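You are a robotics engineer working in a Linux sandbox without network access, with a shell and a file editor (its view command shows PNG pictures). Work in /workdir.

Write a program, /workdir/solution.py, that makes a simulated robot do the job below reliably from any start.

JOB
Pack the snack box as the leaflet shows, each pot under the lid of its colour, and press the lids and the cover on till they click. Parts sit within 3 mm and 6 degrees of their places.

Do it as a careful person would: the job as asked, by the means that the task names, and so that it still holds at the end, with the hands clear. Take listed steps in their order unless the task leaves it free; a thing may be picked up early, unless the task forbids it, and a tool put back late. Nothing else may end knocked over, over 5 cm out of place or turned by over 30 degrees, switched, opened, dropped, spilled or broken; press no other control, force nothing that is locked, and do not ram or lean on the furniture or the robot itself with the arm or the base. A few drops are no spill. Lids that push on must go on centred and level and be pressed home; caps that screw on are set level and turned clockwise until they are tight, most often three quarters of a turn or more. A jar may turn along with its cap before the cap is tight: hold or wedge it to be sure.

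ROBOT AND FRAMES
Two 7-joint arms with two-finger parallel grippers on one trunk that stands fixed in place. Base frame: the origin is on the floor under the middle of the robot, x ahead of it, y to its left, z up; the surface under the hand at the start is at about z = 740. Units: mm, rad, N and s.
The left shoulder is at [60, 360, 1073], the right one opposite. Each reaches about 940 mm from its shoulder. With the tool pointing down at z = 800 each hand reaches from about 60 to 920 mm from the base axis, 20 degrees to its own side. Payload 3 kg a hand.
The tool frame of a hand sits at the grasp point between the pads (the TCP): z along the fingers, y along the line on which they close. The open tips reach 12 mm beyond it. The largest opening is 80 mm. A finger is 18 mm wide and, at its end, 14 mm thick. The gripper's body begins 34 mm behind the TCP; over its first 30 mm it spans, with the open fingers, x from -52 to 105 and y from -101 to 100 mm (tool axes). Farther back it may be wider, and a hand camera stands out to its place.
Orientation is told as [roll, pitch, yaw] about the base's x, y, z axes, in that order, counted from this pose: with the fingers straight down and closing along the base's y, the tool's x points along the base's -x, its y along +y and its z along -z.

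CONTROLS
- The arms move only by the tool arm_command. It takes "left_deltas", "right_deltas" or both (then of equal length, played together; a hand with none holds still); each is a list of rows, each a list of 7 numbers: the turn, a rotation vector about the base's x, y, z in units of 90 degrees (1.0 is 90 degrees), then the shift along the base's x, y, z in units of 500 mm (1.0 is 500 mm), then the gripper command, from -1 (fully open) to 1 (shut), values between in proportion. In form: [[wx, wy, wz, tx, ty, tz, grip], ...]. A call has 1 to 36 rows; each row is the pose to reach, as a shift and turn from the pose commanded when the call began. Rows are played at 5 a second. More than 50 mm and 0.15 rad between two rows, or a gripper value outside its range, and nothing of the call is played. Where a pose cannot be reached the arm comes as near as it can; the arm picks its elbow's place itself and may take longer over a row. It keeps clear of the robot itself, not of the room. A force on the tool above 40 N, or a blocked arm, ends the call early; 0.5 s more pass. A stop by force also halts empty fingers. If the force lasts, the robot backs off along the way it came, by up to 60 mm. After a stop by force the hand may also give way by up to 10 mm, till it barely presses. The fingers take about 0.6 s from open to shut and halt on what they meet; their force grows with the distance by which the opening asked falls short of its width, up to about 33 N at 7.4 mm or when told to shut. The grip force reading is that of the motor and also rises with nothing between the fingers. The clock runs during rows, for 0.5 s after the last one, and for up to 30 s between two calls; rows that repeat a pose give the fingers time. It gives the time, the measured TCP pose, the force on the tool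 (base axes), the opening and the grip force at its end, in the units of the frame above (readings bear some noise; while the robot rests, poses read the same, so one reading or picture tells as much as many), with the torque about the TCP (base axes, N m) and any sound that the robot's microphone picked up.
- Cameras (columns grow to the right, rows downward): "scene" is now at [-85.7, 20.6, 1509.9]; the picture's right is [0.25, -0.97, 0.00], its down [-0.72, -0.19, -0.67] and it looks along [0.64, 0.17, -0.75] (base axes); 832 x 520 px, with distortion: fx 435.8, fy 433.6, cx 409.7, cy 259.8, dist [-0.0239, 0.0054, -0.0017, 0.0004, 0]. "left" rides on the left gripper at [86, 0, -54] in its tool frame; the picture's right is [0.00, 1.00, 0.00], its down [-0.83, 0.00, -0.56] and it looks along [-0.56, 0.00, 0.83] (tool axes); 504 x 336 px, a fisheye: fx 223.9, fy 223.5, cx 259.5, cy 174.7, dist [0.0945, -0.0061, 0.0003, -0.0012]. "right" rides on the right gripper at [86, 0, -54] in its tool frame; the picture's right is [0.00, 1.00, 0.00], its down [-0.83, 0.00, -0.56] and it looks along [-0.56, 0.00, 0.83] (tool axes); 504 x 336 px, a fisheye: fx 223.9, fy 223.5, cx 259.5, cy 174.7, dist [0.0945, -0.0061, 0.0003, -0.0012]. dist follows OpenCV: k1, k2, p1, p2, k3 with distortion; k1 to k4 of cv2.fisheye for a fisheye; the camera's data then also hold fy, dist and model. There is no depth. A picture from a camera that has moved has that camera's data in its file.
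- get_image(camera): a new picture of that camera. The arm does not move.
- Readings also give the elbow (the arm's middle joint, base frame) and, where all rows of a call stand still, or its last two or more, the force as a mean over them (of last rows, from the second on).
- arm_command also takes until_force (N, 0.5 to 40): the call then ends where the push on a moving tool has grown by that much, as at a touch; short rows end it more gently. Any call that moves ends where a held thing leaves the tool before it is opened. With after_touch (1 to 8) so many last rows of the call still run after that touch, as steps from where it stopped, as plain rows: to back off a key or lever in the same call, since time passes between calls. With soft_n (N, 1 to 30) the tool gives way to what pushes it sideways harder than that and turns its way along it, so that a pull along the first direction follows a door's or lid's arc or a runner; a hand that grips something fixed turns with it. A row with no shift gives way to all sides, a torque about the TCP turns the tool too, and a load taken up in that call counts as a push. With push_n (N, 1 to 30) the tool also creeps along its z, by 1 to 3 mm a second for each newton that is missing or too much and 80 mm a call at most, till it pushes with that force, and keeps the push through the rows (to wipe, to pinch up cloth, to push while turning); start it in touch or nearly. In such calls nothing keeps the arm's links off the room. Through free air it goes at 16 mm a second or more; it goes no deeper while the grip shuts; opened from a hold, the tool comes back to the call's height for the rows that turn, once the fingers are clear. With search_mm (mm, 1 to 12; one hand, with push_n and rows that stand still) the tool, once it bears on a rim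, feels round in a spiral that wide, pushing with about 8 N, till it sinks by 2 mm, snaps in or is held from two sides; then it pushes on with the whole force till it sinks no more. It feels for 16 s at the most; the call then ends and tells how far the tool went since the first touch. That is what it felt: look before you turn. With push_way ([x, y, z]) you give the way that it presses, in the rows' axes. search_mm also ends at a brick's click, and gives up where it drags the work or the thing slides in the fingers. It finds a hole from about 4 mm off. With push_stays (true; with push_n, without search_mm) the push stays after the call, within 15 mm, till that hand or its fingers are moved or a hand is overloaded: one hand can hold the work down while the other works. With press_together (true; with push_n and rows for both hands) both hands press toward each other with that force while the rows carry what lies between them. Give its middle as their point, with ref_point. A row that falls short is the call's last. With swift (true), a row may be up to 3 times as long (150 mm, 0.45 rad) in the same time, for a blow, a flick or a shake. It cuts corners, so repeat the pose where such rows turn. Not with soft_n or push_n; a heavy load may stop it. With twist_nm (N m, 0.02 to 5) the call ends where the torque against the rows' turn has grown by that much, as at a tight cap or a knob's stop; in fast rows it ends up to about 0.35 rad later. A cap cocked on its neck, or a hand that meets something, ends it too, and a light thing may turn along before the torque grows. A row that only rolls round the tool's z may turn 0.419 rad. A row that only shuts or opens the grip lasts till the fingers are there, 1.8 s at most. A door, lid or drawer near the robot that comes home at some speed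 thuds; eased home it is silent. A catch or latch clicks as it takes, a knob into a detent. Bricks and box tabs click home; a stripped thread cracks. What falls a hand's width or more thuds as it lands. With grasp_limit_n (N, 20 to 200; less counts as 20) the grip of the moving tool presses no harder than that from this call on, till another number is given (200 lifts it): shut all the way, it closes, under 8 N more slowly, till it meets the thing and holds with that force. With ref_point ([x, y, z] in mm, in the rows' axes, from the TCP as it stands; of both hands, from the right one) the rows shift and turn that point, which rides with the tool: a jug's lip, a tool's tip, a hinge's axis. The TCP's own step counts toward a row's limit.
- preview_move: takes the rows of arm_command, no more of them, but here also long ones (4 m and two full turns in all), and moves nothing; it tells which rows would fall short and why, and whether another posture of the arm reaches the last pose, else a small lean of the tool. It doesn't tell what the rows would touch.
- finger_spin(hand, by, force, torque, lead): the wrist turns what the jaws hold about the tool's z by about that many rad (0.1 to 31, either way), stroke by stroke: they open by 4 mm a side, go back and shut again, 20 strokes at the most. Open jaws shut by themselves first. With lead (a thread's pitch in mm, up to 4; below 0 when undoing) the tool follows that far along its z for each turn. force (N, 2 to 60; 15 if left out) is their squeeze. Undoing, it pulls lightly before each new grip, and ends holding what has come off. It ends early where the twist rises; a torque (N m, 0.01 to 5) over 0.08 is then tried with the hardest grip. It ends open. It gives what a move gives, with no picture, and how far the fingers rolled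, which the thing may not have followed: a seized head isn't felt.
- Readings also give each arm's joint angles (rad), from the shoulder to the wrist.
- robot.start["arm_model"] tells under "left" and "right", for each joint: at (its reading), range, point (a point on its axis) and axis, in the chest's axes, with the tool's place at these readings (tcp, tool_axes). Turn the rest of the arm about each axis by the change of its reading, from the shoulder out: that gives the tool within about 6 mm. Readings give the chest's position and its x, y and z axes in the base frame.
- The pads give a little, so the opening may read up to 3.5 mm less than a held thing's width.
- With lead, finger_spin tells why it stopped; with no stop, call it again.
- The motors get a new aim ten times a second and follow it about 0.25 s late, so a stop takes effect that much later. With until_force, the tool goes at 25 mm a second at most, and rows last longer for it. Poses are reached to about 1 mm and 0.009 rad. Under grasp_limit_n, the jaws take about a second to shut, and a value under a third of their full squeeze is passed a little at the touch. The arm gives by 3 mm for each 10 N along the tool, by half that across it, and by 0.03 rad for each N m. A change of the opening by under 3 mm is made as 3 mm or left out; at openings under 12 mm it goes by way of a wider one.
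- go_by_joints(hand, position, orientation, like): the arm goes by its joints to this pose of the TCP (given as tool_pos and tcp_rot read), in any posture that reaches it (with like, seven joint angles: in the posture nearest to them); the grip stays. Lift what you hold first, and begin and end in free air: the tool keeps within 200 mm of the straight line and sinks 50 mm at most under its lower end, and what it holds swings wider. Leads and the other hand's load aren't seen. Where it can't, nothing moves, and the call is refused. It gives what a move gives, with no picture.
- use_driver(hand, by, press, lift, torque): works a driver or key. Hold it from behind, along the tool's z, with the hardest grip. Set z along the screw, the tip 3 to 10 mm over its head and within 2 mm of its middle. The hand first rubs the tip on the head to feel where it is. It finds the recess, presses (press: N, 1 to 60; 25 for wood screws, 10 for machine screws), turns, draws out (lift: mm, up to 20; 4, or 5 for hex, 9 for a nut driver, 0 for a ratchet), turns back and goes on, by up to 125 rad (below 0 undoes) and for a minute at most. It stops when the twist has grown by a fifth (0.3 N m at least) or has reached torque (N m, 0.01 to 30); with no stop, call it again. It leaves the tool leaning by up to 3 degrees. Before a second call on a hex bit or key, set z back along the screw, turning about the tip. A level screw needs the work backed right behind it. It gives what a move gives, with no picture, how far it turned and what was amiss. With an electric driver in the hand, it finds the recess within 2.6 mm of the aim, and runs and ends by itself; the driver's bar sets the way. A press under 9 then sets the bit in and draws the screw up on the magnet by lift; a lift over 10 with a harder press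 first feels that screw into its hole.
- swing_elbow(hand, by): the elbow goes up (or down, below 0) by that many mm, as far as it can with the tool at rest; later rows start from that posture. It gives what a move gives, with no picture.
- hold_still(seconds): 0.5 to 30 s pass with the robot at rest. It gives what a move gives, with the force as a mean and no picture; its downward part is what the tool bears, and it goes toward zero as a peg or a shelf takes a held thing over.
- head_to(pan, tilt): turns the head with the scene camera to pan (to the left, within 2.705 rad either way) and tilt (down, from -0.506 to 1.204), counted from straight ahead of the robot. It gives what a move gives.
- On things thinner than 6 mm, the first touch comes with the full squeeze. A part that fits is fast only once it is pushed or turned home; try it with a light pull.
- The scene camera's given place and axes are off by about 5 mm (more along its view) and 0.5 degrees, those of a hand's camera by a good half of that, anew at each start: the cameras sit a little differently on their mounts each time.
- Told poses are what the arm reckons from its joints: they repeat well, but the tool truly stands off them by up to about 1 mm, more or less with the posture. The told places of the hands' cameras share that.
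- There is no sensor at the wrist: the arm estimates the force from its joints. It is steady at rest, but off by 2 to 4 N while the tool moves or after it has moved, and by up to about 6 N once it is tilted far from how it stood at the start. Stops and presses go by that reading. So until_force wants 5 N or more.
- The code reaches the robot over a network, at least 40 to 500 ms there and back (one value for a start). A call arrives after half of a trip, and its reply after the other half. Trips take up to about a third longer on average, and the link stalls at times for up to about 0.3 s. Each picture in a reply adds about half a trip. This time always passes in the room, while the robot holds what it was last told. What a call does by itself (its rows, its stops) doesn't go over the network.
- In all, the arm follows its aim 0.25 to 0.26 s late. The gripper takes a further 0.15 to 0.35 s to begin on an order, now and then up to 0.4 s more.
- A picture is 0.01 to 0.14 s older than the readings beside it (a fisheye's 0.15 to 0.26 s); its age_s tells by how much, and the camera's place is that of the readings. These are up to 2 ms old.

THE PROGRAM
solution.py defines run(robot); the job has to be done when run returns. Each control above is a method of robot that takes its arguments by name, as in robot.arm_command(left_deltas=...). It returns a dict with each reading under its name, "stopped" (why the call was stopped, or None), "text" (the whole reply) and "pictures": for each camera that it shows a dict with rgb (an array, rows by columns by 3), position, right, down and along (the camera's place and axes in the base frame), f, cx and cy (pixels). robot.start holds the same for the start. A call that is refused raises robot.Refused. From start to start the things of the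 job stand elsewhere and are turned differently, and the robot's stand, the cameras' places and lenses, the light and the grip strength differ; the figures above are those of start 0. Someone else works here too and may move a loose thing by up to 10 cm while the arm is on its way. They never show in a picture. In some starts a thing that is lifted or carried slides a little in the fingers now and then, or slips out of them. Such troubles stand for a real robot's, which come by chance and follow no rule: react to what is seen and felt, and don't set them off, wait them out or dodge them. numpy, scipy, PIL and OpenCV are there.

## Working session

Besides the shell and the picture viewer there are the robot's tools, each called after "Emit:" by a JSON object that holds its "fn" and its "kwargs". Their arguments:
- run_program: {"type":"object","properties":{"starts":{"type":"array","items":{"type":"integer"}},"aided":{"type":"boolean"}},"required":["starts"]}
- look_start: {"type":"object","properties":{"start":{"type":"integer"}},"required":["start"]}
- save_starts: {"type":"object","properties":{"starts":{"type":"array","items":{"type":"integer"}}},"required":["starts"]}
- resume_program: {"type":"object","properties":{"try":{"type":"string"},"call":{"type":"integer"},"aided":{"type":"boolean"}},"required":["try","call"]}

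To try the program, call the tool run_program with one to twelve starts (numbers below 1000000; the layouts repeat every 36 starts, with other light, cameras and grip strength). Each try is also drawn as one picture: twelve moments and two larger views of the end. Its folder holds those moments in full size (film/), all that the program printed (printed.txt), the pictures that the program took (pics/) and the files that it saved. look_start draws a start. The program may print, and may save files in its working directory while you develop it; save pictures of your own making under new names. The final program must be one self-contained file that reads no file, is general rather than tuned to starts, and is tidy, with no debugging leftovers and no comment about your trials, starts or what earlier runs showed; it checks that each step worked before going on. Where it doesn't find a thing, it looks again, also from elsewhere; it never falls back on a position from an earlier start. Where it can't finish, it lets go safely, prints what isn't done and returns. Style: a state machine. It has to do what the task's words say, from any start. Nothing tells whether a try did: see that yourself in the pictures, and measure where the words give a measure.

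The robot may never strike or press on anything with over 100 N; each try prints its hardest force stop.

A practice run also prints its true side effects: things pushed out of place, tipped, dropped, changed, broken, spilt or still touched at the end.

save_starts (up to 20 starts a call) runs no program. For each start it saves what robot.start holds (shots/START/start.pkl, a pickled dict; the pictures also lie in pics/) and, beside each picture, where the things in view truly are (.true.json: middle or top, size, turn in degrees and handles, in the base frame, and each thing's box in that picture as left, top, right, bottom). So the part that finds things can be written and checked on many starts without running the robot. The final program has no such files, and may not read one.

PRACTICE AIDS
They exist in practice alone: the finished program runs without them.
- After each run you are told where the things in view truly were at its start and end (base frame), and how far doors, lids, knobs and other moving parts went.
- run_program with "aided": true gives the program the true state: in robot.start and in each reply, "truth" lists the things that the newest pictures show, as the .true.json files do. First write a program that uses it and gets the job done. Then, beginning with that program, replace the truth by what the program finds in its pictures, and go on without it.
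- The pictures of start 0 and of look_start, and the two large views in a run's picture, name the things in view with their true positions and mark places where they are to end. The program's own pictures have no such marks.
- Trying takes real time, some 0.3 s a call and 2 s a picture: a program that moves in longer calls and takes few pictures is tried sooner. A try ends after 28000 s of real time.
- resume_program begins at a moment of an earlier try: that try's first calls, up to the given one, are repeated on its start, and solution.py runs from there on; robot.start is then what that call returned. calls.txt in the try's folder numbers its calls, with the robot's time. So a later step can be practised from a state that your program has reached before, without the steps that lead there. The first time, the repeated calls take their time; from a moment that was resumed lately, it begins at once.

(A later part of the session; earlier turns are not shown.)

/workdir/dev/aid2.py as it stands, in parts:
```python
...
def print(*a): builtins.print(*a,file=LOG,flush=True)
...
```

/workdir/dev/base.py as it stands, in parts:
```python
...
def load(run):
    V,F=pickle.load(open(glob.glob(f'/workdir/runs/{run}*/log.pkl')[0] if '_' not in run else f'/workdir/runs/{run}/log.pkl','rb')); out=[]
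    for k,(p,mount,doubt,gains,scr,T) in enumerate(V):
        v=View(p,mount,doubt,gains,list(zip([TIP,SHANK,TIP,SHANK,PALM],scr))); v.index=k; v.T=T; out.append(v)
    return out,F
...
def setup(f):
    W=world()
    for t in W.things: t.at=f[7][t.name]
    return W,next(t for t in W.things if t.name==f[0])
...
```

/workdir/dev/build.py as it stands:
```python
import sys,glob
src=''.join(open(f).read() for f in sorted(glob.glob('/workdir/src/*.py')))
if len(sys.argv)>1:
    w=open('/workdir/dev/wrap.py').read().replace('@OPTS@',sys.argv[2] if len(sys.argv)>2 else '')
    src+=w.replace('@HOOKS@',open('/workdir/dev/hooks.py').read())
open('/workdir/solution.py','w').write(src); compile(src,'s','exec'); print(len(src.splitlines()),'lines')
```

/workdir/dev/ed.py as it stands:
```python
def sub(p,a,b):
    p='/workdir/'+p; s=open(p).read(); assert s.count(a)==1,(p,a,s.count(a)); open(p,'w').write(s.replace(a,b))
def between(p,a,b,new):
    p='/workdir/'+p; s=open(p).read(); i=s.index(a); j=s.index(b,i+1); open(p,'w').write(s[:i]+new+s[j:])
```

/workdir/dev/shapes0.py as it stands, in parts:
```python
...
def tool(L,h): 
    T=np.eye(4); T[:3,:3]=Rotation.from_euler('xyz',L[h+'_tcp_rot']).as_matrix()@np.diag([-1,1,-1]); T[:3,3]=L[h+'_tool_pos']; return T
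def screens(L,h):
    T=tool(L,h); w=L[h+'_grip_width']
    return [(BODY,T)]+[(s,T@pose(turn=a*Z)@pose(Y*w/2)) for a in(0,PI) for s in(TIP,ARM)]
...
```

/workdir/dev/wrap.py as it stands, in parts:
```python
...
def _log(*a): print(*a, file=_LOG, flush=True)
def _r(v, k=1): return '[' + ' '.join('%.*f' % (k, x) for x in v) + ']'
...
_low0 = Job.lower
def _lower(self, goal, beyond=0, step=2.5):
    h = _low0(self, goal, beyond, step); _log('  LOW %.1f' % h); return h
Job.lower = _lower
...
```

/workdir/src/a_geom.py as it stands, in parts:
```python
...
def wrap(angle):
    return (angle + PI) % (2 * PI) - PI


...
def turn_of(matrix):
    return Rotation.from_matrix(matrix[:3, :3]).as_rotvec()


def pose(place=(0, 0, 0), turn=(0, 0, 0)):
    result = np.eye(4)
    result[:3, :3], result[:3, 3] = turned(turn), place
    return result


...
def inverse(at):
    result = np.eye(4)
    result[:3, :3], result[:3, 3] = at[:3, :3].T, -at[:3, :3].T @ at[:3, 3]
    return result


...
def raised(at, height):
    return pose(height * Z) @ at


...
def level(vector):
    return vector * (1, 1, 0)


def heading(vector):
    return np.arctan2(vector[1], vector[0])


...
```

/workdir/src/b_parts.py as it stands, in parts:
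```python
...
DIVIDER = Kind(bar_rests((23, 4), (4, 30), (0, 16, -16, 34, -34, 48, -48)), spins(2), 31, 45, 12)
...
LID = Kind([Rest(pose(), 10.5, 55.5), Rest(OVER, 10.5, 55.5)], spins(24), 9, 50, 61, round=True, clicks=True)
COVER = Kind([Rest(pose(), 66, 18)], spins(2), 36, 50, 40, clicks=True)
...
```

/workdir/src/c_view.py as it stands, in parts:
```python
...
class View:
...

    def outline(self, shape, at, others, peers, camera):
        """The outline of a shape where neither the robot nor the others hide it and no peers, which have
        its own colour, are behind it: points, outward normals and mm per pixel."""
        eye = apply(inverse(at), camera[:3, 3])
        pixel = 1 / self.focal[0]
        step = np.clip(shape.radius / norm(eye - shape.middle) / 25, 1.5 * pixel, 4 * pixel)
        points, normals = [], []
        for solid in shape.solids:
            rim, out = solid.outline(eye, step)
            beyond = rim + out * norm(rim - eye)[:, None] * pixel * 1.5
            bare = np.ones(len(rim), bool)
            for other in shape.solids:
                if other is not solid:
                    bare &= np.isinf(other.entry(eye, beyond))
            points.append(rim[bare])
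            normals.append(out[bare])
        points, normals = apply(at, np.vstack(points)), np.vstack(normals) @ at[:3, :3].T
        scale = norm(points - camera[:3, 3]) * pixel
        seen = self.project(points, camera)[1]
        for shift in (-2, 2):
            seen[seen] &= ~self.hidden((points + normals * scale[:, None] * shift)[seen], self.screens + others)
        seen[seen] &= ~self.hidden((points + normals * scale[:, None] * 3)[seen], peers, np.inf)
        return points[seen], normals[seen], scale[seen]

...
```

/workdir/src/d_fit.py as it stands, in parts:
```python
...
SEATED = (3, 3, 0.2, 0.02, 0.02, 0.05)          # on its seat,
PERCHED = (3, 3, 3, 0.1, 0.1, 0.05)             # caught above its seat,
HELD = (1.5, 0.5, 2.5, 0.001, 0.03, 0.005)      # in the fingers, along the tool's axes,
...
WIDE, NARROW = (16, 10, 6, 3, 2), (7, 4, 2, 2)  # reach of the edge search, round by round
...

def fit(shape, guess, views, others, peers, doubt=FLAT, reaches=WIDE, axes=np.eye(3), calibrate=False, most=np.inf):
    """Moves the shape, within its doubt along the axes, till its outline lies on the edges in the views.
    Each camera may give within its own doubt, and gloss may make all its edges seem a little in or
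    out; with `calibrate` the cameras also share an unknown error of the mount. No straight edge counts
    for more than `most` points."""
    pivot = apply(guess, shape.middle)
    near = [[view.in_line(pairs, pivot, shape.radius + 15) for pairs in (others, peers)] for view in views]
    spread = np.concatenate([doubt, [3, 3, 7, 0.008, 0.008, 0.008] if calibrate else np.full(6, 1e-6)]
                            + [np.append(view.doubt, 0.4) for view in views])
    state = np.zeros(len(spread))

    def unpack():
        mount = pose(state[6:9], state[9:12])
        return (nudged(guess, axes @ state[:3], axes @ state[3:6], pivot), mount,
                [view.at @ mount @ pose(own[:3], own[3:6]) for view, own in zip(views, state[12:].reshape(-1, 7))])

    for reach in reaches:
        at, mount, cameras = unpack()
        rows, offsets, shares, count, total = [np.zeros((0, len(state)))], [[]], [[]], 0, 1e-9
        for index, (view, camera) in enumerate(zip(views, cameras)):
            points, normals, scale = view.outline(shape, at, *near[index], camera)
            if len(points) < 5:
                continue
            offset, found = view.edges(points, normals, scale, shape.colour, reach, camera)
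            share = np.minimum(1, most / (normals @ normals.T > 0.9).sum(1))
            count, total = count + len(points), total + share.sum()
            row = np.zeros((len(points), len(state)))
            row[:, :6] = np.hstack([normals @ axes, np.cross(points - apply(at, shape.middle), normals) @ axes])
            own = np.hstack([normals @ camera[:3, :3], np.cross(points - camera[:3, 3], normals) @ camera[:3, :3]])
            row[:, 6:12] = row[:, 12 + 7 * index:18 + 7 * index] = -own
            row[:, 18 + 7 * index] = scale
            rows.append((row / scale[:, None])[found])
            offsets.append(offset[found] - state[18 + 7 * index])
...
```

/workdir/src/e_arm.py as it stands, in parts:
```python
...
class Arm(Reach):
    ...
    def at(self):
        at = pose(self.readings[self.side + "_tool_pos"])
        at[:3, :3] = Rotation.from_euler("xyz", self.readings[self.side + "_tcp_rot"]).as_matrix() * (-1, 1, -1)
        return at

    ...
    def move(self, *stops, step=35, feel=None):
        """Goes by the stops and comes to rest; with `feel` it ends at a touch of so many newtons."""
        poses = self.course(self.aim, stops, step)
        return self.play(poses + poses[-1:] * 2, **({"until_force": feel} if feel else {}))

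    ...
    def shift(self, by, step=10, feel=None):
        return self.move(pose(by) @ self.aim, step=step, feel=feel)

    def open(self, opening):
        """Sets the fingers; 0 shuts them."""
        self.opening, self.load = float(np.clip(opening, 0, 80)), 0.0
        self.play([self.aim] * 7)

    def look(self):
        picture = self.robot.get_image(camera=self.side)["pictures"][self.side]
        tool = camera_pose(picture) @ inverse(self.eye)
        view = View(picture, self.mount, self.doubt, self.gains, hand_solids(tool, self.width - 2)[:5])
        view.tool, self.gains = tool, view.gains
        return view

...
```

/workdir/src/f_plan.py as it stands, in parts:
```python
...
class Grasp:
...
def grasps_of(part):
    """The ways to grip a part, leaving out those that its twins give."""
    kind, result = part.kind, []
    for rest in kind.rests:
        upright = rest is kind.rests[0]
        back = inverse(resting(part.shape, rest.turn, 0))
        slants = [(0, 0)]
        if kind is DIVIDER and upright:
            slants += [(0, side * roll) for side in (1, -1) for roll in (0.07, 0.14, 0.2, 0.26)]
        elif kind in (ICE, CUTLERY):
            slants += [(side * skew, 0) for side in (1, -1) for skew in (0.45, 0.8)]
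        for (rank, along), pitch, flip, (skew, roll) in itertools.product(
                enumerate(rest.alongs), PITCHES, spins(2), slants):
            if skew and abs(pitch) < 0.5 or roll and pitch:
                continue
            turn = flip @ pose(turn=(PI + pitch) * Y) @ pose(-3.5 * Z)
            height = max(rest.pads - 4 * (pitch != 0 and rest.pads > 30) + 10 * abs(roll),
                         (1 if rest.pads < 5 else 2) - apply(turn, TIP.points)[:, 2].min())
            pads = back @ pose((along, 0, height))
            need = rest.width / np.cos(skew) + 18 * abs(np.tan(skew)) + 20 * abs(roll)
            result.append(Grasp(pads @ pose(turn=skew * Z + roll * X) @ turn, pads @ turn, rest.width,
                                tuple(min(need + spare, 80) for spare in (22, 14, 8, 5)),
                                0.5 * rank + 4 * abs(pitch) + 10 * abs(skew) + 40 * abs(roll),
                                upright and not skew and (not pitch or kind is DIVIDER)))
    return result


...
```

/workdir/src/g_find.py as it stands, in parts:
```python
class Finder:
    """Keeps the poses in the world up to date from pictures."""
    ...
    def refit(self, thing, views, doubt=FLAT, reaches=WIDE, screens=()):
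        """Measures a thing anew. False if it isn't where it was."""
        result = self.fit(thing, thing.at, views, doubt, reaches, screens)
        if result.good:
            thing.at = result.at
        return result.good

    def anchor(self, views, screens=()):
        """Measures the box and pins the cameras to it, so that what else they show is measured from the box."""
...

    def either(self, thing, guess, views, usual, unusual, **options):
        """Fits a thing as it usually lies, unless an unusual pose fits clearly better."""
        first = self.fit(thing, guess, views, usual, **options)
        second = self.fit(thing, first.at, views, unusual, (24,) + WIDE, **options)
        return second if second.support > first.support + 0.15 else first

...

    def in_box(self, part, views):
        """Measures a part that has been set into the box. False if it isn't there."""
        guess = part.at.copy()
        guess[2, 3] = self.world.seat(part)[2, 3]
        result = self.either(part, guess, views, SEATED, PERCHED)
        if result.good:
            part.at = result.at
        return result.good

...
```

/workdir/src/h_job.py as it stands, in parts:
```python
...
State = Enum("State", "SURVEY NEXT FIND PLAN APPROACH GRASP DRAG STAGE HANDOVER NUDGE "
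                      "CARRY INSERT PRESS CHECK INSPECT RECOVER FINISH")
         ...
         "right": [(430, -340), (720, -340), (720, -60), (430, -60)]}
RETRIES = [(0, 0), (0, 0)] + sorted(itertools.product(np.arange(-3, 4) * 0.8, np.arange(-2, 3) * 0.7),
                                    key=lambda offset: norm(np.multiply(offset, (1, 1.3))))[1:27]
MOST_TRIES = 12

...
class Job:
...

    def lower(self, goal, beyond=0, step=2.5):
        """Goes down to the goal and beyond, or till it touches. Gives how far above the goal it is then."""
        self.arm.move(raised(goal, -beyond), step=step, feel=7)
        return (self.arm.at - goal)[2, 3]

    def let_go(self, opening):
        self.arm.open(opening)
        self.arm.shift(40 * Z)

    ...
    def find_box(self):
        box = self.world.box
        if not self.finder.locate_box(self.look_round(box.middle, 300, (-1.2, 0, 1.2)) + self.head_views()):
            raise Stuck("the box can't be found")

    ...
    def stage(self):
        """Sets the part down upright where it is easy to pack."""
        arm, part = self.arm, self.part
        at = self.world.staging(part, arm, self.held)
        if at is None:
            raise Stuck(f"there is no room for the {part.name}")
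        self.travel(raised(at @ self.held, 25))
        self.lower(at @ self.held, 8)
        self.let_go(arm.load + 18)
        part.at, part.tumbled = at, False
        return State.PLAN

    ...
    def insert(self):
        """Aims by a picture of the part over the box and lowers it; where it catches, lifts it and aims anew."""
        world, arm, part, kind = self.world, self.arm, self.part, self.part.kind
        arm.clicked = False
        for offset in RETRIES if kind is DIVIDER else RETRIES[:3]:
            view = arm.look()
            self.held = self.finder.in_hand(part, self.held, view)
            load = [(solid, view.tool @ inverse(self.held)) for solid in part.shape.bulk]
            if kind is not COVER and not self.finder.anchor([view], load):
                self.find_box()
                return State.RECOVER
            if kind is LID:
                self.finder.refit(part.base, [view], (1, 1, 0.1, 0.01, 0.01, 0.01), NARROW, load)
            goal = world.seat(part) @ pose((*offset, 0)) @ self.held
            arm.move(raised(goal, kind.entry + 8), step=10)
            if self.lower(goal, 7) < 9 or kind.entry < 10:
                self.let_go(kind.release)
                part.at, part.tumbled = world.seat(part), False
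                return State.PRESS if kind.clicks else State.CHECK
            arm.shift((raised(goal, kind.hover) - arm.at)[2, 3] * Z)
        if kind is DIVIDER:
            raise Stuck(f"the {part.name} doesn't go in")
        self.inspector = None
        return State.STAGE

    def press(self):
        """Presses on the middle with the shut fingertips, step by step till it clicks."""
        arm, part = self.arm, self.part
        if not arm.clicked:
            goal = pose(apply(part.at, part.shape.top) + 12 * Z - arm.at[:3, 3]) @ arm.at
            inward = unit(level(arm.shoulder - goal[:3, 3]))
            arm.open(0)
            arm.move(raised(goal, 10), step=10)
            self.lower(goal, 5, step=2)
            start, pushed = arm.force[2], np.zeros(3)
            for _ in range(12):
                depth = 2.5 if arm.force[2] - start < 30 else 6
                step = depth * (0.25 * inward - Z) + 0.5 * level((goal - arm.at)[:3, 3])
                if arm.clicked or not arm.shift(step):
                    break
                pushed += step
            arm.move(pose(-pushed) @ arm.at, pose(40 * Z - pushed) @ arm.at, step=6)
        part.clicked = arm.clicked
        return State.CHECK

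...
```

```bash
cd /workdir && python3 - <<'E'
exec(open('/workdir/dev/ed.py').read())
p='src/d_fit.py'
sub(p,"most=np.inf):","even=False):")
sub(p,'''No straight edge counts
    for more than `most` points.''','''With `even` a short edge
    counts as much as a long one.''')
sub(p,"np.minimum(1, most / (normals @ normals.T > 0.9).sum(1))","8 / (normals @ normals.T > 0.9).sum(1) if even else np.ones(len(points))")
E
cat > dev/t3.py <<'E'
exec(open('/workdir/dev/base.py').read())
for run in ('015_start2','015_start6','014_start2','013_start2','013_start6'):
    V,F=load(run)
    for name in ('white divider','yellow divider'):
        fs=[f for f in F if f[0]==name and len(f[1])==1 and f[2][2,3]>770][::2]
        for k,f in enumerate(fs[:14]):
            v=V[f[1][0]]; W,t=setup(f); tool=v.screens[4][1]
            if k==0: h0=inverse(f[2])@tool
            if k not in (0,13) and (k,run[:3])!=(2,'014'): continue
            s=''
            for d,R in (((1.5,.5,.5,1e-3,.005,.005),NARROW),((1.5,.5,4,1e-3,.005,.005),WIDE),((3,.5,4,1e-3,.08,.005),(24,)+WIDE)):
                r=Finder(W).fit(t,tool@inverse(h0),[v],d,R,axes=tool[:3,:3],even=True); o=inverse(tool)@r.at; o0=inverse(h0)
                s+=' | s%.2f %s p %.1f'%(r.support,(o-o0)[:3,3].round(1),np.degrees(turn_of(o@inverse(o0))[1]))
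            T=v.T.get(name); print(run[1:],name[0],k,s,'T %.1f'%(tool[2,3]-T['centre'][2]+15-h0[2,3]),T['tilt'])
E
python3 dev/t3.py
```

```text
15_start2 w 0  | s1.00 [-1.   0.   0.1] p 0.0 | s1.00 [-1.   0.   0.1] p -0.0 | s1.00 [-1.3 -0.   0.6] p -0.4 T 0.7 0
15_start2 y 0  | s0.95 [-0.5 -0.   0. ] p -0.0 | s0.95 [-0.6 -0.   0.2] p -0.0 | s0.94 [-0.8 -0.1  0.9] p 0.2 T -0.3 0
15_start2 y 13  | s0.87 [-0.1 -0.1  0. ] p -0.0 | s0.87 [-0.4 -0.1  0.6] p -0.0 | s0.83 [-0.7 -0.1  1. ] p -0.3 T 2.5 2
15_start6 w 0  | s0.99 [0.5 0.2 0.2] p 0.1 | s0.99 [0.4 0.2 0.7] p 0.0 | s0.99 [ 0.9  0.2 -0.1] p 0.5 T -0.0 0
15_start6 y 0  | s0.77 [1.7 0.3 0.1] p -0.0 | s0.78 [0.5 0.3 2.6] p -0.0 | s0.78 [0.4 0.3 1.5] p -1.7 T 4.7 5
15_start6 y 13  | s0.76 [1.6 0.3 0.1] p -0.0 | s0.77 [0.5 0.3 2.5] p -0.0 | s0.76 [0.5 0.3 1.3] p -1.3 T 4.8 8
14_start2 w 0  | s1.00 [0.3 0.1 0.1] p 0.1 | s1.00 [0.2 0.  0.5] p 0.0 | s1.00 [0.3 0.1 0.4] p 0.1 T 0.4 0
14_start2 w 2  | s0.66 [-0.4 -0.   0.2] p 0.0 | s0.77 [-1.8 -0.1  5.9] p 0.0 | s0.87 [-0.3 -0.1  2.8] p 2.8 T -1.1 1
14_start2 y 0  | s0.95 [-0.7  0.   0. ] p 0.0 | s0.94 [-0.7  0.   0.1] p -0.0 | s0.91 [-1.1 -0.   0.9] p 0.2 T 0.5 0
14_start2 y 2  | s0.93 [-1.1 -0.1 -0. ] p 0.0 | s0.90 [-0.8 -0.  -0.8] p 0.0 | s0.95 [-1.1 -0.1  0.6] p 0.8 T -0.7 0
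14_start2 y 13  | s0.96 [-1.3 -0.  -0.1] p 0.0 | s0.98 [-0.8  0.  -1.1] p 0.0 | s0.95 [-1.2 -0.   0.2] p 0.7 T -1.2 1
13_start2 w 0  | s0.77 [-0.2  0.2  0.2] p 0.0 | s0.97 [-0.7 -0.   2.8] p 0.1 | s0.97 [-0.1  0.1  1.8] p 1.3 T 2.9 0
13_start2 w 13  | s0.99 [-0.3  0.2  0.5] p 0.1 | s1.00 [-1.   0.   3.6] p 0.1 | s1.00 [-1.   0.   3.3] p 0.3 T 3.5 0
13_start2 y 0  | s0.88 [-0.4 -0.   0. ] p 0.0 | s0.90 [-0.5 -0.   0.3] p 0.0 | s0.92 [-1.2 -0.   0.9] p -0.6 T -0.1 0
13_start2 y 13  | s0.93 [-0.4 -0.   0. ] p 0.0 | s0.95 [-0.5 -0.   0.3] p 0.0 | s0.94 [-0.7 -0.   1.1] p 0.5 T 0.3 0
13_start6 w 0  | s0.99 [0.8 0.1 0.1] p 0.0 | s0.99 [0.8 0.1 0.2] p -0.0 | s0.99 [1.  0.1 0. ] p 0.2 T 0.5 1
13_start6 w 13  | s0.73 [0.8 0.1 0.1] p 0.0 | s1.00 [0.2 0.1 1.9] p 0.0 | s0.99 [1.2 0.1 0.4] p 1.3 T 0.2 1
13_start6 y 0  | s0.98 [0.6 0.2 0.2] p 0.1 | s0.97 [0.3 0.2 0.8] p -0.0 | s0.98 [-0.   0.2  1.1] p -0.4 T 0.2 0
13_start6 y 13  | s0.99 [0.5 0.2 0.3] p 0.1 | s0.98 [0.1 0.2 1. ] p -0.0 | s0.99 [-0.   0.2  1.2] p -0.2 T 0.0 0
```

```bash
cd /workdir && python3 - <<'E'
exec(open('/workdir/dev/ed.py').read())
sub('src/c_view.py',"def outline(self, shape, at, others, peers, camera):","def outline(self, shape, at, others, peers, camera, spacing=4):")
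sub('src/c_view.py',"1.5 * pixel, 4 * pixel)","1.5 * pixel, spacing * pixel)")
sub('src/d_fit.py',"*near[index], camera)","*near[index], camera, 1.5 if even else 4)")
E
python3 dev/t3.py
```

```text
15_start2 w 0  | s1.00 [-1.  0.  0.] p -0.0 | s1.00 [-1.   0.   0.1] p -0.0 | s1.00 [-1.5 -0.   0.9] p -0.7 T 0.7 0
15_start2 y 0  | s0.94 [-0.5 -0.   0. ] p -0.0 | s0.95 [-0.6 -0.   0.2] p 0.0 | s0.92 [-1.3 -0.1  0.8] p -0.7 T -0.3 0
15_start2 y 13  | s0.85 [-0.1 -0.1  0. ] p -0.0 | s0.87 [-0.4 -0.1  0.7] p -0.0 | s0.86 [-1.  -0.1  1.1] p -0.8 T 2.5 2
15_start6 w 0  | s0.99 [0.5 0.2 0.2] p 0.0 | s1.00 [0.3 0.2 0.8] p -0.0 | s1.00 [-0.   0.2  1.5] p -0.5 T -0.0 0
15_start6 y 0  | s0.61 [1.8 0.2 0.1] p -0.0 | s0.62 [0.7 0.3 2.5] p -0.0 | s0.66 [0.2 0.3 1.5] p -1.8 T 4.7 5
15_start6 y 13  | s0.60 [1.7 0.3 0.1] p -0.0 | s0.61 [0.7 0.3 2.2] p -0.0 | s0.60 [0.9 0.3 0.9] p -1.0 T 4.8 8
14_start2 w 0  | s0.93 [0.3 0.  0.2] p 0.1 | s0.93 [0.2 0.  0.7] p -0.0 | s1.00 [-0.3 -0.   1.5] p -0.7 T 0.4 0
14_start2 w 2  | s0.46 [-0.4 -0.1  0. ] p 0.0 | s0.63 [-0.5 -0.1  0.4] p 0.0 | s1.00 [ 0.6 -0.1  1.4] p 4.1 T -1.1 1
14_start2 y 0  | s0.96 [-0.7  0.   0. ] p -0.0 | s0.94 [-0.7  0.   0.1] p -0.0 | s0.93 [-1.4 -0.   1. ] p -0.3 T 0.5 0
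14_start2 y 2  | s0.92 [-1.1 -0.1 -0. ] p 0.0 | s0.91 [-0.7 -0.1 -1. ] p 0.0 | s0.94 [-1.1 -0.1  0.6] p 0.8 T -0.7 0
14_start2 y 13  | s0.96 [-1.3 -0.  -0.1] p 0.0 | s0.96 [-0.9 -0.  -1.1] p 0.0 | s0.96 [-1.  -0.   0.4] p 1.2 T -1.2 1
13_start2 w 0  | s0.64 [-0.1  0.1  0. ] p -0.0 | s0.98 [-1.   0.   3.6] p -0.0 | s0.90 [ 1.1  0.1 -0.5] p 3.2 T 2.9 0
13_start2 w 13  | s0.84 [-0.2  0.2  0.3] p 0.1 | s1.00 [-1.1  0.   3.9] p -0.0 | s1.00 [-0.8  0.1  3. ] p 0.7 T 3.5 0
13_start2 y 0  | s0.93 [-0.4 -0.   0. ] p -0.0 | s0.93 [-0.6 -0.   0.4] p -0.0 | s0.89 [-0.8 -0.1  1.1] p 0.3 T -0.1 0
13_start2 y 13  | s0.95 [-0.4 -0.   0. ] p -0.0 | s0.95 [-0.5 -0.   0.4] p 0.0 | s0.95 [-0.9 -0.   1.1] p 0.2 T 0.3 0
13_start6 w 0  | s0.99 [0.7 0.1 0.2] p 0.0 | s0.99 [0.6 0.1 0.6] p -0.0 | s0.99 [-0.   0.2  1.6] p -1.1 T 0.5 1
13_start6 w 13  | s0.92 [0.6 0.2 0.5] p 0.2 | s0.92 [0.2 0.2 2. ] p 0.0 | s0.99 [0.1 0.2 2.1] p -0.0 T 0.2 1
13_start6 y 0  | s0.83 [0.6 0.1 0.2] p 0.1 | s0.83 [0.4 0.2 0.8] p -0.0 | s0.82 [0.9 0.1 1.2] p 1.1 T 0.2 0
13_start6 y 13  | s0.83 [0.6 0.1 0.3] p 0.1 | s0.83 [0.2 0.1 1. ] p -0.0 | s0.83 [0.6 0.1 1. ] p 0.5 T 0.0 0
```

```bash
cd /workdir && python3 - <<'E'
exec(open('/workdir/dev/ed.py').read())
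between('src/d_fit.py','HELD =','FREE =','''HELD = (1.5, 0.5, 0.5, 0.001, 0.005, 0.005)     # in the fingers, along the tool's axes,
SAGGED = (1.5, 0.5, 4, 0.001, 0.005, 0.005)     # slid down in them,
SWUNG = (3, 0.5, 4, 0.001, 0.15, 0.005)         # turned in them,
''')
between('src/g_find.py','    def either','    def in_box','''    def plainest(self, thing, guess, views, doubts, **options):
        """Fits a thing within each of the doubts; a later one counts only if it fits clearly better."""
        best = self.fit(thing, guess, views, doubts[0], **options)
        for doubt in doubts[1:]:
            result = self.fit(thing, guess, views, doubt, (24,) + WIDE, **options)
            if result.support > best.support + 0.13:
                best = result
        return best

    def in_hand(self, part, held, view):
        """The tool's pose in the part's frame after the part may have slid or turned, and how sure that is."""
        result = self.plainest(part, view.tool @ inverse(held), [view], (HELD, SAGGED, SWUNG),
                               axes=view.tool[:3, :3], even=True)
        return inverse(result.at) @ view.tool if result.good else held, result.support

''')
sub('src/g_find.py','self.either(part, guess, views, SEATED, PERCHED)','self.plainest(part, guess, views, (SEATED, PERCHED))')
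p='src/f_plan.py'
sub(p,'''            result.append(Grasp(''','''            unseen = kind is DIVIDER and inverse(pads @ turn)[0, 3] < -8
            result.append(Grasp(''')
sub(p,"+ 40 * abs(roll),","+ 40 * abs(roll) + 3 * unseen,")
p='src/h_job.py'
between(p,'RETRIES =','MOST_TRIES','''RETRIES = [(0, 0), (0, 1.3), (0, -1.3), (1.5, 1.3), (-1.5, -1.3)]
RUB = [(2.5, 0), (-2.5, 0), (0, 0), (0, 2), (0, -2), (0, 0)]
PRE = 0.7
''')
sub(p,'''    def let_go(''','''    def ease_in(self, goal, seat):
        """Lowers the part into its seat; where it catches, rubs it lightly to and fro, so that it drops in."""
        arm = self.arm
        for _ in range(4):
            if self.lower(goal, 7) < 9:
                return True
            arm.move(*[pose(seat[:3, :3] @ (*way, -PRE)) @ arm.aim for way in RUB], step=0.7)
            goal = pose(level((arm.aim - goal)[:3, 3])) @ goal
        return self.lower(goal, 7) < 9

    def let_go(''')
between(p,'        for offset in RETRIES if kind','    def press','''        gripped = self.held
        for offset in RETRIES:
            view = arm.look()
            self.held, sure = self.finder.in_hand(part, gripped, view)
            if kind is DIVIDER and sure < 0.72 and part.tries < 3:
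                break
            load = [(solid, view.tool @ inverse(self.held)) for solid in part.shape.bulk]
            if kind is not COVER and not self.finder.anchor([view], load):
                self.find_box()
                return State.RECOVER
            if kind is LID:
                self.finder.refit(part.base, [view], (1, 1, 0.1, 0.01, 0.01, 0.01), NARROW, load)
            seat = world.seat(part)
            goal = seat @ pose((*offset, 0)) @ self.held
            arm.move(raised(goal, kind.entry + 8), step=10)
            if self.ease_in(goal, seat) or kind.entry < 10:
                self.let_go(kind.release)
                part.at, part.tumbled = seat, False
                return State.PRESS if kind.clicks else State.CHECK
            arm.shift((raised(goal, kind.hover) - arm.at)[2, 3] * Z)
        self.inspector = None
        return State.STAGE

''')
sub(p,"part.at, part.tumbled = at, False","part.at, part.tumbled = at, part.kind is DIVIDER")
E
cat > dev/hooks.py <<'E'
def _before_insert(self):
    global PRE
    world, arm, part, kind = self.world, self.arm, self.part, self.part.kind
    offs=[(-1.8,0),(1.8,0),(0,2.5),(-1.5,-1.5),(1.5,1.5),(0,0)] if part.name[0]=='w' else [(0,0),(-1.5,0),(1.5,0),(0,1.3),(0,-1.3),(-1.5,-1.5),(1.5,1.5),(1.2,-1.2),(-1.2,1.2),(0,0)]
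    g=self.held
    for k,off in enumerate(offs):
        PRE=(0.4,1.0)[k%2]
        view = arm.look(); _quiet[0]+=1
        held,sure = self.finder.in_hand(part, g, view)
        load = [(solid, view.tool @ inverse(held)) for solid in part.shape.bulk]
        self.finder.anchor([view], load)
        _quiet[0]-=1
        seat=world.seat(part)
        goal = seat @ pose((*off, 0)) @ held
        o=inverse(held)
        _log('  TRY',off,PRE,'s%.2f'%sure,'held',_r(o[:3,3]),'p%.1f'%np.degrees(np.arcsin(o[2,0])),'box',_r(world.box.at[:2,3]),'%.1f'%np.degrees(heading(world.box.at[:3,0])))
        arm.move(raised(goal, kind.entry + 8),step=10)
        self.ease_in(goal,seat)
        arm.shift((raised(goal, kind.hover) - arm.at)[2, 3] * Z)
    PRE=0.7
def _before_plan(self):
    if self.part.name=='ice pack': raise SystemExit
E
python3 dev/build.py dev
```

```text
1791 lines
```

Emit:
{"fn": "run_program", "kwargs": {"starts": [2,6], "aided": true}}

```text
start 2: the program ran to its end; ended at 803 s after 284 calls; force stops 0; side effects: none; picture: runs/016_start2/film.png
truly, at the start (base frame, mm): teal snack box middle [489.0, 33.0, 757.0], turned -154.0 degrees; white divider middle [680.0, 67.0, 759.0], turned -103.0 degrees; yellow divider middle [723.0, 57.0, 759.0], turned -103.0 degrees; ice pack middle [782.0, 398.0, 763.0], turned -171.0 degrees; green toddler spoon middle [772.0, 176.0, 746.0], turned 64.0 degrees; orange toddler fork middle [713.0, 436.0, 746.0], turned 4.0 degrees; red snack pot middle [474.0, -235.0, 762.0], turned 170.0 degrees; green snack pot middle [643.0, -384.0, 762.0], turned -165.0 degrees; yellow snack pot middle [843.0, -284.0, 762.0], turned 42.0 degrees; purple snack pot middle [558.0, -238.0, 762.0], turned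 5.0 degrees; red pot lid middle [641.0, -267.0, 745.0], turned -153.0 degrees; green pot lid middle [756.0, -64.0, 745.0], turned -140.0 degrees; yellow pot lid middle [726.0, -160.0, 745.0], turned -154.0 degrees; purple pot lid middle [490.0, -327.0, 745.0], turned -45.0 degrees; snack box cover middle [534.0, 300.0, 776.0], turned -135.0 degrees; small drainer middle [701.0, 62.0, 746.0], turned -103.0 degrees
truly, at the end (base frame, mm): teal snack box middle [500.0, 44.0, 757.0], turned -151.0 degrees; white divider middle [543.0, 67.0, 759.0], turned -151.0 degrees; yellow divider middle [543.0, 68.0, 759.0], turned -61.0 degrees; ice pack middle [782.0, 398.0, 763.0], turned -171.0 degrees; green toddler spoon middle [772.0, 176.0, 746.0], turned 64.0 degrees; orange toddler fork middle [713.0, 436.0, 746.0], turned 4.0 degrees; red snack pot middle [474.0, -235.0, 762.0], turned 170.0 degrees; green snack pot middle [643.0, -384.0, 762.0], turned -165.0 degrees; yellow snack pot middle [843.0, -284.0, 762.0], turned 42.0 degrees; purple snack pot middle [558.0, -238.0, 762.0], turned 5.0 degrees; red pot lid middle [641.0, -267.0, 745.0], turned -153.0 degrees; green pot lid middle [756.0, -64.0, 745.0], turned -140.0 degrees; yellow pot lid middle [726.0, -160.0, 745.0], turned -154.0 degrees; purple pot lid middle [490.0, -327.0, 745.0], turned -45.0 degrees; snack box cover middle [534.0, 300.0, 776.0], turned -135.0 degrees; small drainer middle [703.0, 61.0, 746.0], turned -103.0 degrees

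start 6: the program ran to its end; ended at 691 s after 266 calls; force stops 0; side effects: none; picture: runs/016_start6/film.png
truly, at the start (base frame, mm): teal snack box middle [488.0, 22.0, 757.0], turned -98.0 degrees; white divider middle [654.0, 3.0, 759.0], turned -85.0 degrees; yellow divider middle [697.0, 7.0, 759.0], turned -85.0 degrees; ice pack middle [727.0, 232.0, 763.0], turned 100.0 degrees; green toddler spoon middle [667.0, 330.0, 746.0], turned -23.0 degrees; orange toddler fork middle [657.0, 109.0, 746.0], turned 95.0 degrees; red snack pot middle [535.0, -181.0, 762.0], turned -155.0 degrees; green snack pot middle [356.0, -253.0, 762.0], turned 1.0 degrees; yellow snack pot middle [571.0, -322.0, 762.0], turned -166.0 degrees; purple snack pot middle [661.0, -168.0, 762.0], turned -31.0 degrees; red pot lid middle [680.0, -355.0, 745.0], turned 103.0 degrees; green pot lid middle [789.0, -100.0, 745.0], turned 147.0 degrees; yellow pot lid middle [824.0, -298.0, 745.0], turned -40.0 degrees; purple pot lid middle [437.0, -273.0, 745.0], turned -94.0 degrees; snack box cover middle [480.0, 326.0, 776.0], turned -43.0 degrees; small drainer middle [676.0, 5.0, 746.0], turned -85.0 degrees
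truly, at the end (base frame, mm): teal snack box middle [482.0, 34.0, 757.0], turned -101.0 degrees; white divider middle [491.0, 82.0, 759.0], turned -101.0 degrees; yellow divider middle [491.0, 82.0, 759.0], turned -11.0 degrees; ice pack middle [727.0, 232.0, 763.0], turned 100.0 degrees; green toddler spoon middle [667.0, 330.0, 746.0], turned -23.0 degrees; orange toddler fork middle [657.0, 109.0, 746.0], turned 95.0 degrees; red snack pot middle [535.0, -181.0, 762.0], turned -155.0 degrees; green snack pot middle [356.0, -253.0, 762.0], turned 1.0 degrees; yellow snack pot middle [571.0, -322.0, 762.0], turned -166.0 degrees; purple snack pot middle [661.0, -168.0, 762.0], turned -31.0 degrees; red pot lid middle [680.0, -355.0, 745.0], turned 103.0 degrees; green pot lid middle [789.0, -100.0, 745.0], turned 147.0 degrees; yellow pot lid middle [824.0, -298.0, 745.0], turned -40.0 degrees; purple pot lid middle [437.0, -273.0, 745.0], turned -94.0 degrees; snack box cover middle [480.0, 326.0, 776.0], turned -43.0 degrees; small drainer middle [676.0, 5.0, 746.0], turned -85.0 degrees
```

```bash
cd /workdir && for s in 2 6; do grep -e TRY -e LOW -e RESULT -e "^[A-Z]" -e Error runs/016_start$s/log.txt | grep -v -e NEXT -e APPR -e CARRY -e PLAN | tr '\n' ' ' | sed 's/ *LOW//g; s/  TRY/\n TRY/g; s/RESULT/\nRESULT/g'; echo; done
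```

```text
SURVEY white divider left #0 t0 GRASP white divider left #46 t108 -0.1 INSERT white divider left #53 t123 
 TRY (-1.8, 0) 0.4 s0.95 held [-0.6 0.0 26.6] p-0.0 box [489.3 32.0] -153.5 21.4 20.2 -0.4 
 TRY (1.8, 0) 1.0 s1.00 held [-0.8 0.0 26.8] p0.1 box [492.7 32.5] -153.5 -0.5 
 TRY (0, 2.5) 0.4 s1.00 held [-0.7 0.1 26.7] p0.0 box [493.1 31.7] -153.4 22.3 21.6 21.6 21.6 21.5 
 TRY (-1.5, -1.5) 1.0 s1.00 held [-0.8 -0.0 26.7] p0.1 box [492.7 29.7] -153.8 20.2 17.8 1.0 
 TRY (1.5, 1.5) 0.4 s0.91 held [-1.6 -0.1 29.1] p0.1 box [495.2 32.4] -153.7 20.7 19.3 15.5 14.5 10.7 
 TRY (0, 0) 1.0 s0.98 held [2.3 0.0 26.0] p10.4 box [491.6 29.8] -153.9 21.2 19.8 -0.4 20.3 18.0 -0.3 CHECK white divider left #114 t315   
RESULT white divider False misfit 0.87 seen [0.7 -1.3 2.4] true [0.2 0.4 0.0] yaw 0 tilt 0 GRASP white divider left #120 t326 0.0 INSERT white divider left #127 t340 
 TRY (-1.8, 0) 0.4 s1.00 held [-2.5 0.1 29.6] p0.0 box [496.6 31.3] -153.5 21.2 19.9 0.9 
 TRY (1.8, 0) 1.0 s1.00 held [-3.0 -0.0 31.4] p0.1 box [500.1 31.9] -153.4 17.0 -2.5 
 TRY (0, 2.5) 0.4 s1.00 held [-2.6 0.0 30.1] p0.0 box [501.1 30.9] -153.4 22.2 21.9 21.0 20.9 20.5 
 TRY (-1.5, -1.5) 1.0 s0.91 held [-2.6 0.0 29.9] p0.0 box [500.7 29.2] -153.9 20.0 -1.2 
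 TRY (1.5, 1.5) 0.4 s1.00 held [-2.7 0.0 30.1] p0.0 box [503.0 31.2] -153.6 22.9 -1.4 
 TRY (0, 0) 1.0 s1.00 held [-2.4 0.1 28.9] p-0.0 box [503.7 28.9] -153.6 21.5 -0.3 20.9 -0.5 CHECK white divider left #178 t492   
RESULT white divider True misfit 0.18 seen [-0.1 0.3 0.5] true [0.2 0.4 0.0] yaw 0 tilt 0 GRASP yellow divider left #184 t501 0.2 INSERT yellow divider left #191 t517 
 TRY (0, 0) 0.4 s0.99 held [15.4 0.1 26.8] p-0.0 box [507.7 30.1] -153.2 13.9 -1.0 
 TRY (-1.5, 0) 1.0 s0.98 held [15.3 0.1 26.9] p-0.0 box [507.1 31.2] -153.2 20.4 13.3 -0.4 
 TRY (1.5, 0) 0.4 s0.91 held [15.5 -0.0 27.0] p0.1 box [505.5 34.2] -153.0 28.0 21.1 13.0 -0.6 
 TRY (0, 1.3) 1.0 s0.98 held [15.3 0.0 27.1] p0.1 box [505.5 34.6] -152.7 28.4 20.6 13.1 -1.1 
 TRY (0, -1.3) 0.4 s0.98 held [15.3 0.0 27.1] p0.1 box [506.1 36.4] -152.7 28.1 20.1 13.1 -1.0 
 TRY (-1.5, -1.5) 1.0 s0.99 held [15.4 0.0 27.0] p0.0 box [504.3 37.6] -152.2 28.4 21.4 19.3 12.9 -0.9 
 TRY (1.5, 1.5) 0.4 s0.98 held [15.5 -0.0 27.0] p0.1 box [501.2 39.9] -152.1 27.5 19.3 12.4 -0.9 
 TRY (1.2, -1.2) 1.0 s0.98 held [15.5 0.1 26.8] p0.0 box [502.7 40.3] -151.9 -0.6 
 TRY (-1.2, 1.2) 0.4 s0.97 held [15.6 0.1 26.9] p0.0 box [501.5 39.9] -151.7 29.1 20.1 13.3 -0.4 
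 TRY (0, 0) 1.0 s0.97 held [15.7 0.0 26.9] p0.1 box [500.4 42.7] -151.3 -0.6 -0.7 CHECK yellow divider left #280 t796   
RESULT yellow divider True misfit 0.11 seen [-0.4 0.2 0.1] true [-0.1 0.2 0.0] yaw 0 tilt 0 
SURVEY white divider left #0 t0 GRASP white divider left #46 t100 0.1 INSERT white divider left #53 t114 
 TRY (-1.8, 0) 0.4 s0.92 held [0.6 0.2 27.0] p0.1 box [488.7 21.9] -98.5 20.7 1.6 
 TRY (1.8, 0) 1.0 s0.91 held [-0.3 0.2 29.7] p0.0 box [489.2 24.4] -98.8 -1.4 
 TRY (0, 2.5) 0.4 s0.99 held [1.4 0.1 27.1] p2.1 box [489.2 24.5] -99.1 24.0 23.6 0.1 
 TRY (-1.5, -1.5) 1.0 s0.92 held [-0.2 0.2 29.1] p0.0 box [492.3 24.5] -99.4 16.0 1.8 
 TRY (1.5, 1.5) 0.4 s0.99 held [2.0 0.2 27.2] p4.6 box [491.3 28.0] -99.7 22.1 19.5 0.1 
 TRY (0, 0) 1.0 s1.00 held [1.9 0.1 27.1] p4.2 box [492.8 26.5] -100.0 -0.4 6.9 CHECK white divider left #94 t220   
RESULT white divider False misfit 3.52 seen [-3.0 0.3 10.8] true [0.3 -0.5 -1.0] yaw 0 tilt 10 GRASP white divider left #100 t230 0.4 INSERT white divider left #107 t244 
 TRY (-1.8, 0) 0.4 s0.87 held [-0.2 0.2 27.2] p0.1 box [493.1 27.3] -100.3 17.5 7.8 
 TRY (1.8, 0) 1.0 s1.00 held [1.7 0.1 26.9] p5.7 box [493.7 30.7] -100.5 22.0 20.5 -0.2 
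 TRY (0, 2.5) 0.4 s0.90 held [-0.6 0.1 26.8] p0.0 box [493.7 28.2] -100.6 26.2 24.5 20.3 1.9 
 TRY (-1.5, -1.5) 1.0 s0.86 held [-0.4 0.3 27.4] p0.2 box [496.7 28.8] -100.6 15.7 8.2 
 TRY (1.5, 1.5) 0.4 s1.00 held [1.8 0.1 26.6] p6.2 box [495.8 31.7] -100.9 22.1 21.5 20.0 17.8 1.8 
 TRY (0, 0) 1.0 s1.00 held [1.2 0.1 26.8] p4.3 box [497.4 29.5] -100.9 -0.4 9.9 -1.0 CHECK white divider left #160 t397   
RESULT white divider True misfit 0.33 seen [-0.9 0.6 0.1] true [-1.0 0.5 0.0] yaw 0 tilt 0 GRASP yellow divider left #166 t406 0.1 INSERT yellow divider left #173 t421 
 TRY (0, 0) 0.4 s0.93 held [17.1 0.3 26.6] p0.2 box [497.1 32.5] -101.0 29.4 14.6 -0.4 
 TRY (-1.5, 0) 1.0 s0.92 held [17.1 0.3 26.6] p0.2 box [496.2 32.4] -100.9 12.3 12.2 12.1 12.1 12.1 
 TRY (1.5, 0) 0.4 s0.88 held [18.6 0.3 26.0] p5.8 box [492.5 32.8] -100.9 -1.2 
 TRY (0, 1.3) 1.0 s0.87 held [18.6 0.3 26.2] p6.2 box [492.8 32.5] -100.9 27.5 -1.9 
 TRY (0, -1.3) 0.4 s0.87 held [18.5 0.3 26.1] p5.8 box [491.2 33.7] -100.7 27.6 19.9 12.5 -1.3 
 TRY (-1.5, -1.5) 1.0 s0.89 held [18.6 0.3 26.3] p6.0 box [488.6 32.3] -100.9 27.4 27.5 27.6 27.6 27.6 
 TRY (1.5, 1.5) 0.4 s0.88 held [18.7 0.3 26.3] p6.2 box [488.7 32.5] -100.9 11.8 -2.0 
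 TRY (1.2, -1.2) 1.0 s0.86 held [18.6 0.3 26.0] p6.0 box [488.4 33.9] -101.2 27.6 19.5 -1.8 
 TRY (-1.2, 1.2) 0.4 s0.88 held [18.6 0.3 26.3] p6.1 box [487.6 32.6] -101.3 27.5 16.9 11.6 -1.0 
 TRY (0, 0) 1.0 s0.88 held [18.8 0.3 25.8] p6.7 box [484.4 33.5] -101.3 -1.3 27.3 12.2 -0.8 CHECK yellow divider left #262 t685   
RESULT yellow divider True misfit 0.32 seen [-0.4 0.8 0.4] true [-0.3 -0.2 0.0] yaw 0 tilt 0 
```

```bash
cd /workdir && python3 - <<'E'
exec(open('/workdir/dev/ed.py').read())
between('src/d_fit.py','SWUNG =','FREE =','''TIPPED = (3, 0.5, 1, 0.001, 0.15, 0.005)        # turned in them,
SWUNG = (3, 0.5, 4, 0.001, 0.15, 0.005)         # both,
''')
p='src/g_find.py'
sub(p,"views, doubts, **options):","views, doubts, margin, **options):")
sub(p,"best.support + 0.13","best.support + margin")
sub(p,"def in_hand(self, part, held, view):","def in_hand(self, part, held, view, doubts):")
sub(p,'''[view], (HELD, SAGGED, SWUNG),
                               axes''','''[view], doubts, 0.12, axes''')
sub(p,"(SEATED, PERCHED))","(SEATED, PERCHED), 0.25)")
p='src/h_job.py'
sub(p,"PRE = 0.7\n","")
sub(p,"def lower(self, goal, beyond=0, step=2.5):","def lower(self, goal, beyond=0, step=2.5, feel=7):")
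sub(p,"step=step, feel=7)","step=step, feel=feel)")
between(p,'    def ease_in','    def let_go','''    def ease_in(self, goal, seat):
        """Lowers the part into its seat; where it catches, rubs it lightly to and fro, so that it drops in."""
        arm = self.arm
        for rubs_left in (4, 3, 2, 1, 0):
            height = self.lower(goal, 7, step=1.6)
            goal = pose(level((arm.aim - goal)[:3, 3])) @ goal
            if height < 10 and self.part.kind is DIVIDER:
                return self.lower(goal, 14, feel=16) < 6
            if height < 10 or self.part.kind.entry < 10:
                return True
            if rubs_left:
                arm.move(*[pose(seat[:3, :3] @ (*way, -0.7)) @ arm.aim for way in RUB], step=0.7)
        return False

''')
sub(p,"        gripped = self.held\n","        gripped, doubts = self.held, (HELD, SAGGED, SWUNG)\n")
sub(p,"in_hand(part, gripped, view)\n","in_hand(part, gripped, view, doubts)\n            if SAGGED in doubts:\n                gripped, doubts = self.held, (HELD, TIPPED, SWUNG)\n")
sub(p,"if self.ease_in(goal, seat) or kind.entry < 10:","if self.ease_in(goal, seat):")
p='dev/wrap.py'
sub(p,"def _lower(self, goal, beyond=0, step=2.5):\n    h = _low0(self, goal, beyond, step)","def _lower(self, *a, **k):\n    h = _low0(self, *a, **k)")
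E
: > dev/hooks.py; python3 dev/build.py dev
```

```text
1774 lines
```

Emit:
{"fn": "run_program", "kwargs": {"starts": [2,6], "aided": true}}

```text
start 2: the program ran to its end; ended at 1077 s after 471 calls; force stops 0; side effects: none; picture: runs/017_start2/film.png
truly, at the start (base frame, mm): teal snack box middle [489.0, 33.0, 757.0], turned -154.0 degrees; white divider middle [680.0, 67.0, 759.0], turned -103.0 degrees; yellow divider middle [723.0, 57.0, 759.0], turned -103.0 degrees; ice pack middle [782.0, 398.0, 763.0], turned -171.0 degrees; green toddler spoon middle [772.0, 176.0, 746.0], turned 64.0 degrees; orange toddler fork middle [713.0, 436.0, 746.0], turned 4.0 degrees; red snack pot middle [474.0, -235.0, 762.0], turned 170.0 degrees; green snack pot middle [643.0, -384.0, 762.0], turned -165.0 degrees; yellow snack pot middle [843.0, -284.0, 762.0], turned 42.0 degrees; purple snack pot middle [558.0, -238.0, 762.0], turned 5.0 degrees; red pot lid middle [641.0, -267.0, 745.0], turned -153.0 degrees; green pot lid middle [756.0, -64.0, 745.0], turned -140.0 degrees; yellow pot lid middle [726.0, -160.0, 745.0], turned -154.0 degrees; purple pot lid middle [490.0, -327.0, 745.0], turned -45.0 degrees; snack box cover middle [534.0, 300.0, 776.0], turned -135.0 degrees; small drainer middle [701.0, 62.0, 746.0], turned -103.0 degrees
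truly, at the end (base frame, mm): teal snack box middle [492.0, 36.0, 757.0], turned -153.0 degrees; white divider middle [535.0, 58.0, 759.0], turned -153.0 degrees; yellow divider middle [535.0, 58.0, 759.0], turned -63.0 degrees; ice pack middle [463.0, 23.0, 767.0], turned -152.0 degrees; green toddler spoon middle [434.0, 8.0, 774.0], turned -154.0 degrees; orange toddler fork middle [406.0, -7.0, 774.0], turned -153.0 degrees; red snack pot middle [578.0, 45.0, 766.0], turned -119.0 degrees; green snack pot middle [521.0, 15.0, 766.0], turned -97.0 degrees; yellow snack pot middle [551.0, 100.0, 766.0], turned 143.0 degrees; purple snack pot middle [492.0, 72.0, 766.0], turned -58.0 degrees; red pot lid middle [578.0, 45.0, 786.0], turned -141.0 degrees; green pot lid middle [521.0, 15.0, 786.0], turned -158.0 degrees; yellow pot lid middle [551.0, 100.0, 786.0], turned -143.0 degrees; purple pot lid middle [492.0, 72.0, 786.0], turned -18.0 degrees; snack box cover middle [492.0, 36.0, 795.0], turned -153.0 degrees
Giving up: the box can't be found
Not done: cover

start 6: the program ran to its end; ended at 827 s after 385 calls; force stops 0; side effects: none; picture: runs/017_start6/film.png
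truly, at the start (base frame, mm): teal snack box middle [488.0, 22.0, 757.0], turned -98.0 degrees; white divider middle [654.0, 3.0, 759.0], turned -85.0 degrees; yellow divider middle [697.0, 7.0, 759.0], turned -85.0 degrees; ice pack middle [727.0, 232.0, 763.0], turned 100.0 degrees; green toddler spoon middle [667.0, 330.0, 746.0], turned -23.0 degrees; orange toddler fork middle [657.0, 109.0, 746.0], turned 95.0 degrees; red snack pot middle [535.0, -181.0, 762.0], turned -155.0 degrees; green snack pot middle [356.0, -253.0, 762.0], turned 1.0 degrees; yellow snack pot middle [571.0, -322.0, 762.0], turned -166.0 degrees; purple snack pot middle [661.0, -168.0, 762.0], turned -31.0 degrees; red pot lid middle [680.0, -355.0, 745.0], turned 103.0 degrees; green pot lid middle [789.0, -100.0, 745.0], turned 147.0 degrees; yellow pot lid middle [824.0, -298.0, 745.0], turned -40.0 degrees; purple pot lid middle [437.0, -273.0, 745.0], turned -94.0 degrees; snack box cover middle [480.0, 326.0, 776.0], turned -43.0 degrees; small drainer middle [676.0, 5.0, 746.0], turned -85.0 degrees
truly, at the end (base frame, mm): teal snack box middle [488.0, 21.0, 757.0], turned -98.0 degrees; white divider middle [496.0, 70.0, 759.0], turned -98.0 degrees; yellow divider middle [496.0, 70.0, 759.0], turned -8.0 degrees; ice pack middle [485.0, -9.0, 767.0], turned 82.0 degrees; green toddler spoon middle [477.0, -41.0, 774.0], turned -98.0 degrees; orange toddler fork middle [475.0, -74.0, 774.0], turned -98.0 degrees; red snack pot middle [531.0, 100.0, 766.0], turned -132.0 degrees; green snack pot middle [521.0, 33.0, 766.0], turned 21.0 degrees; yellow snack pot middle [470.0, 108.0, 766.0], turned 168.0 degrees; purple snack pot middle [459.0, 43.0, 766.0], turned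 17.0 degrees; red pot lid middle [531.0, 100.0, 786.0], turned -175.0 degrees; green pot lid middle [521.0, 33.0, 786.0], turned -145.0 degrees; yellow pot lid middle [415.0, -115.0, 754.0], turned 10.0 degrees; purple pot lid middle [437.0, -273.0, 745.0], turned -94.0 degrees; snack box cover middle [480.0, 326.0, 776.0], turned -43.0 degrees
Giving up: the yellow lid can't be turned upright
Not done: yellow lid, purple lid, cover
```

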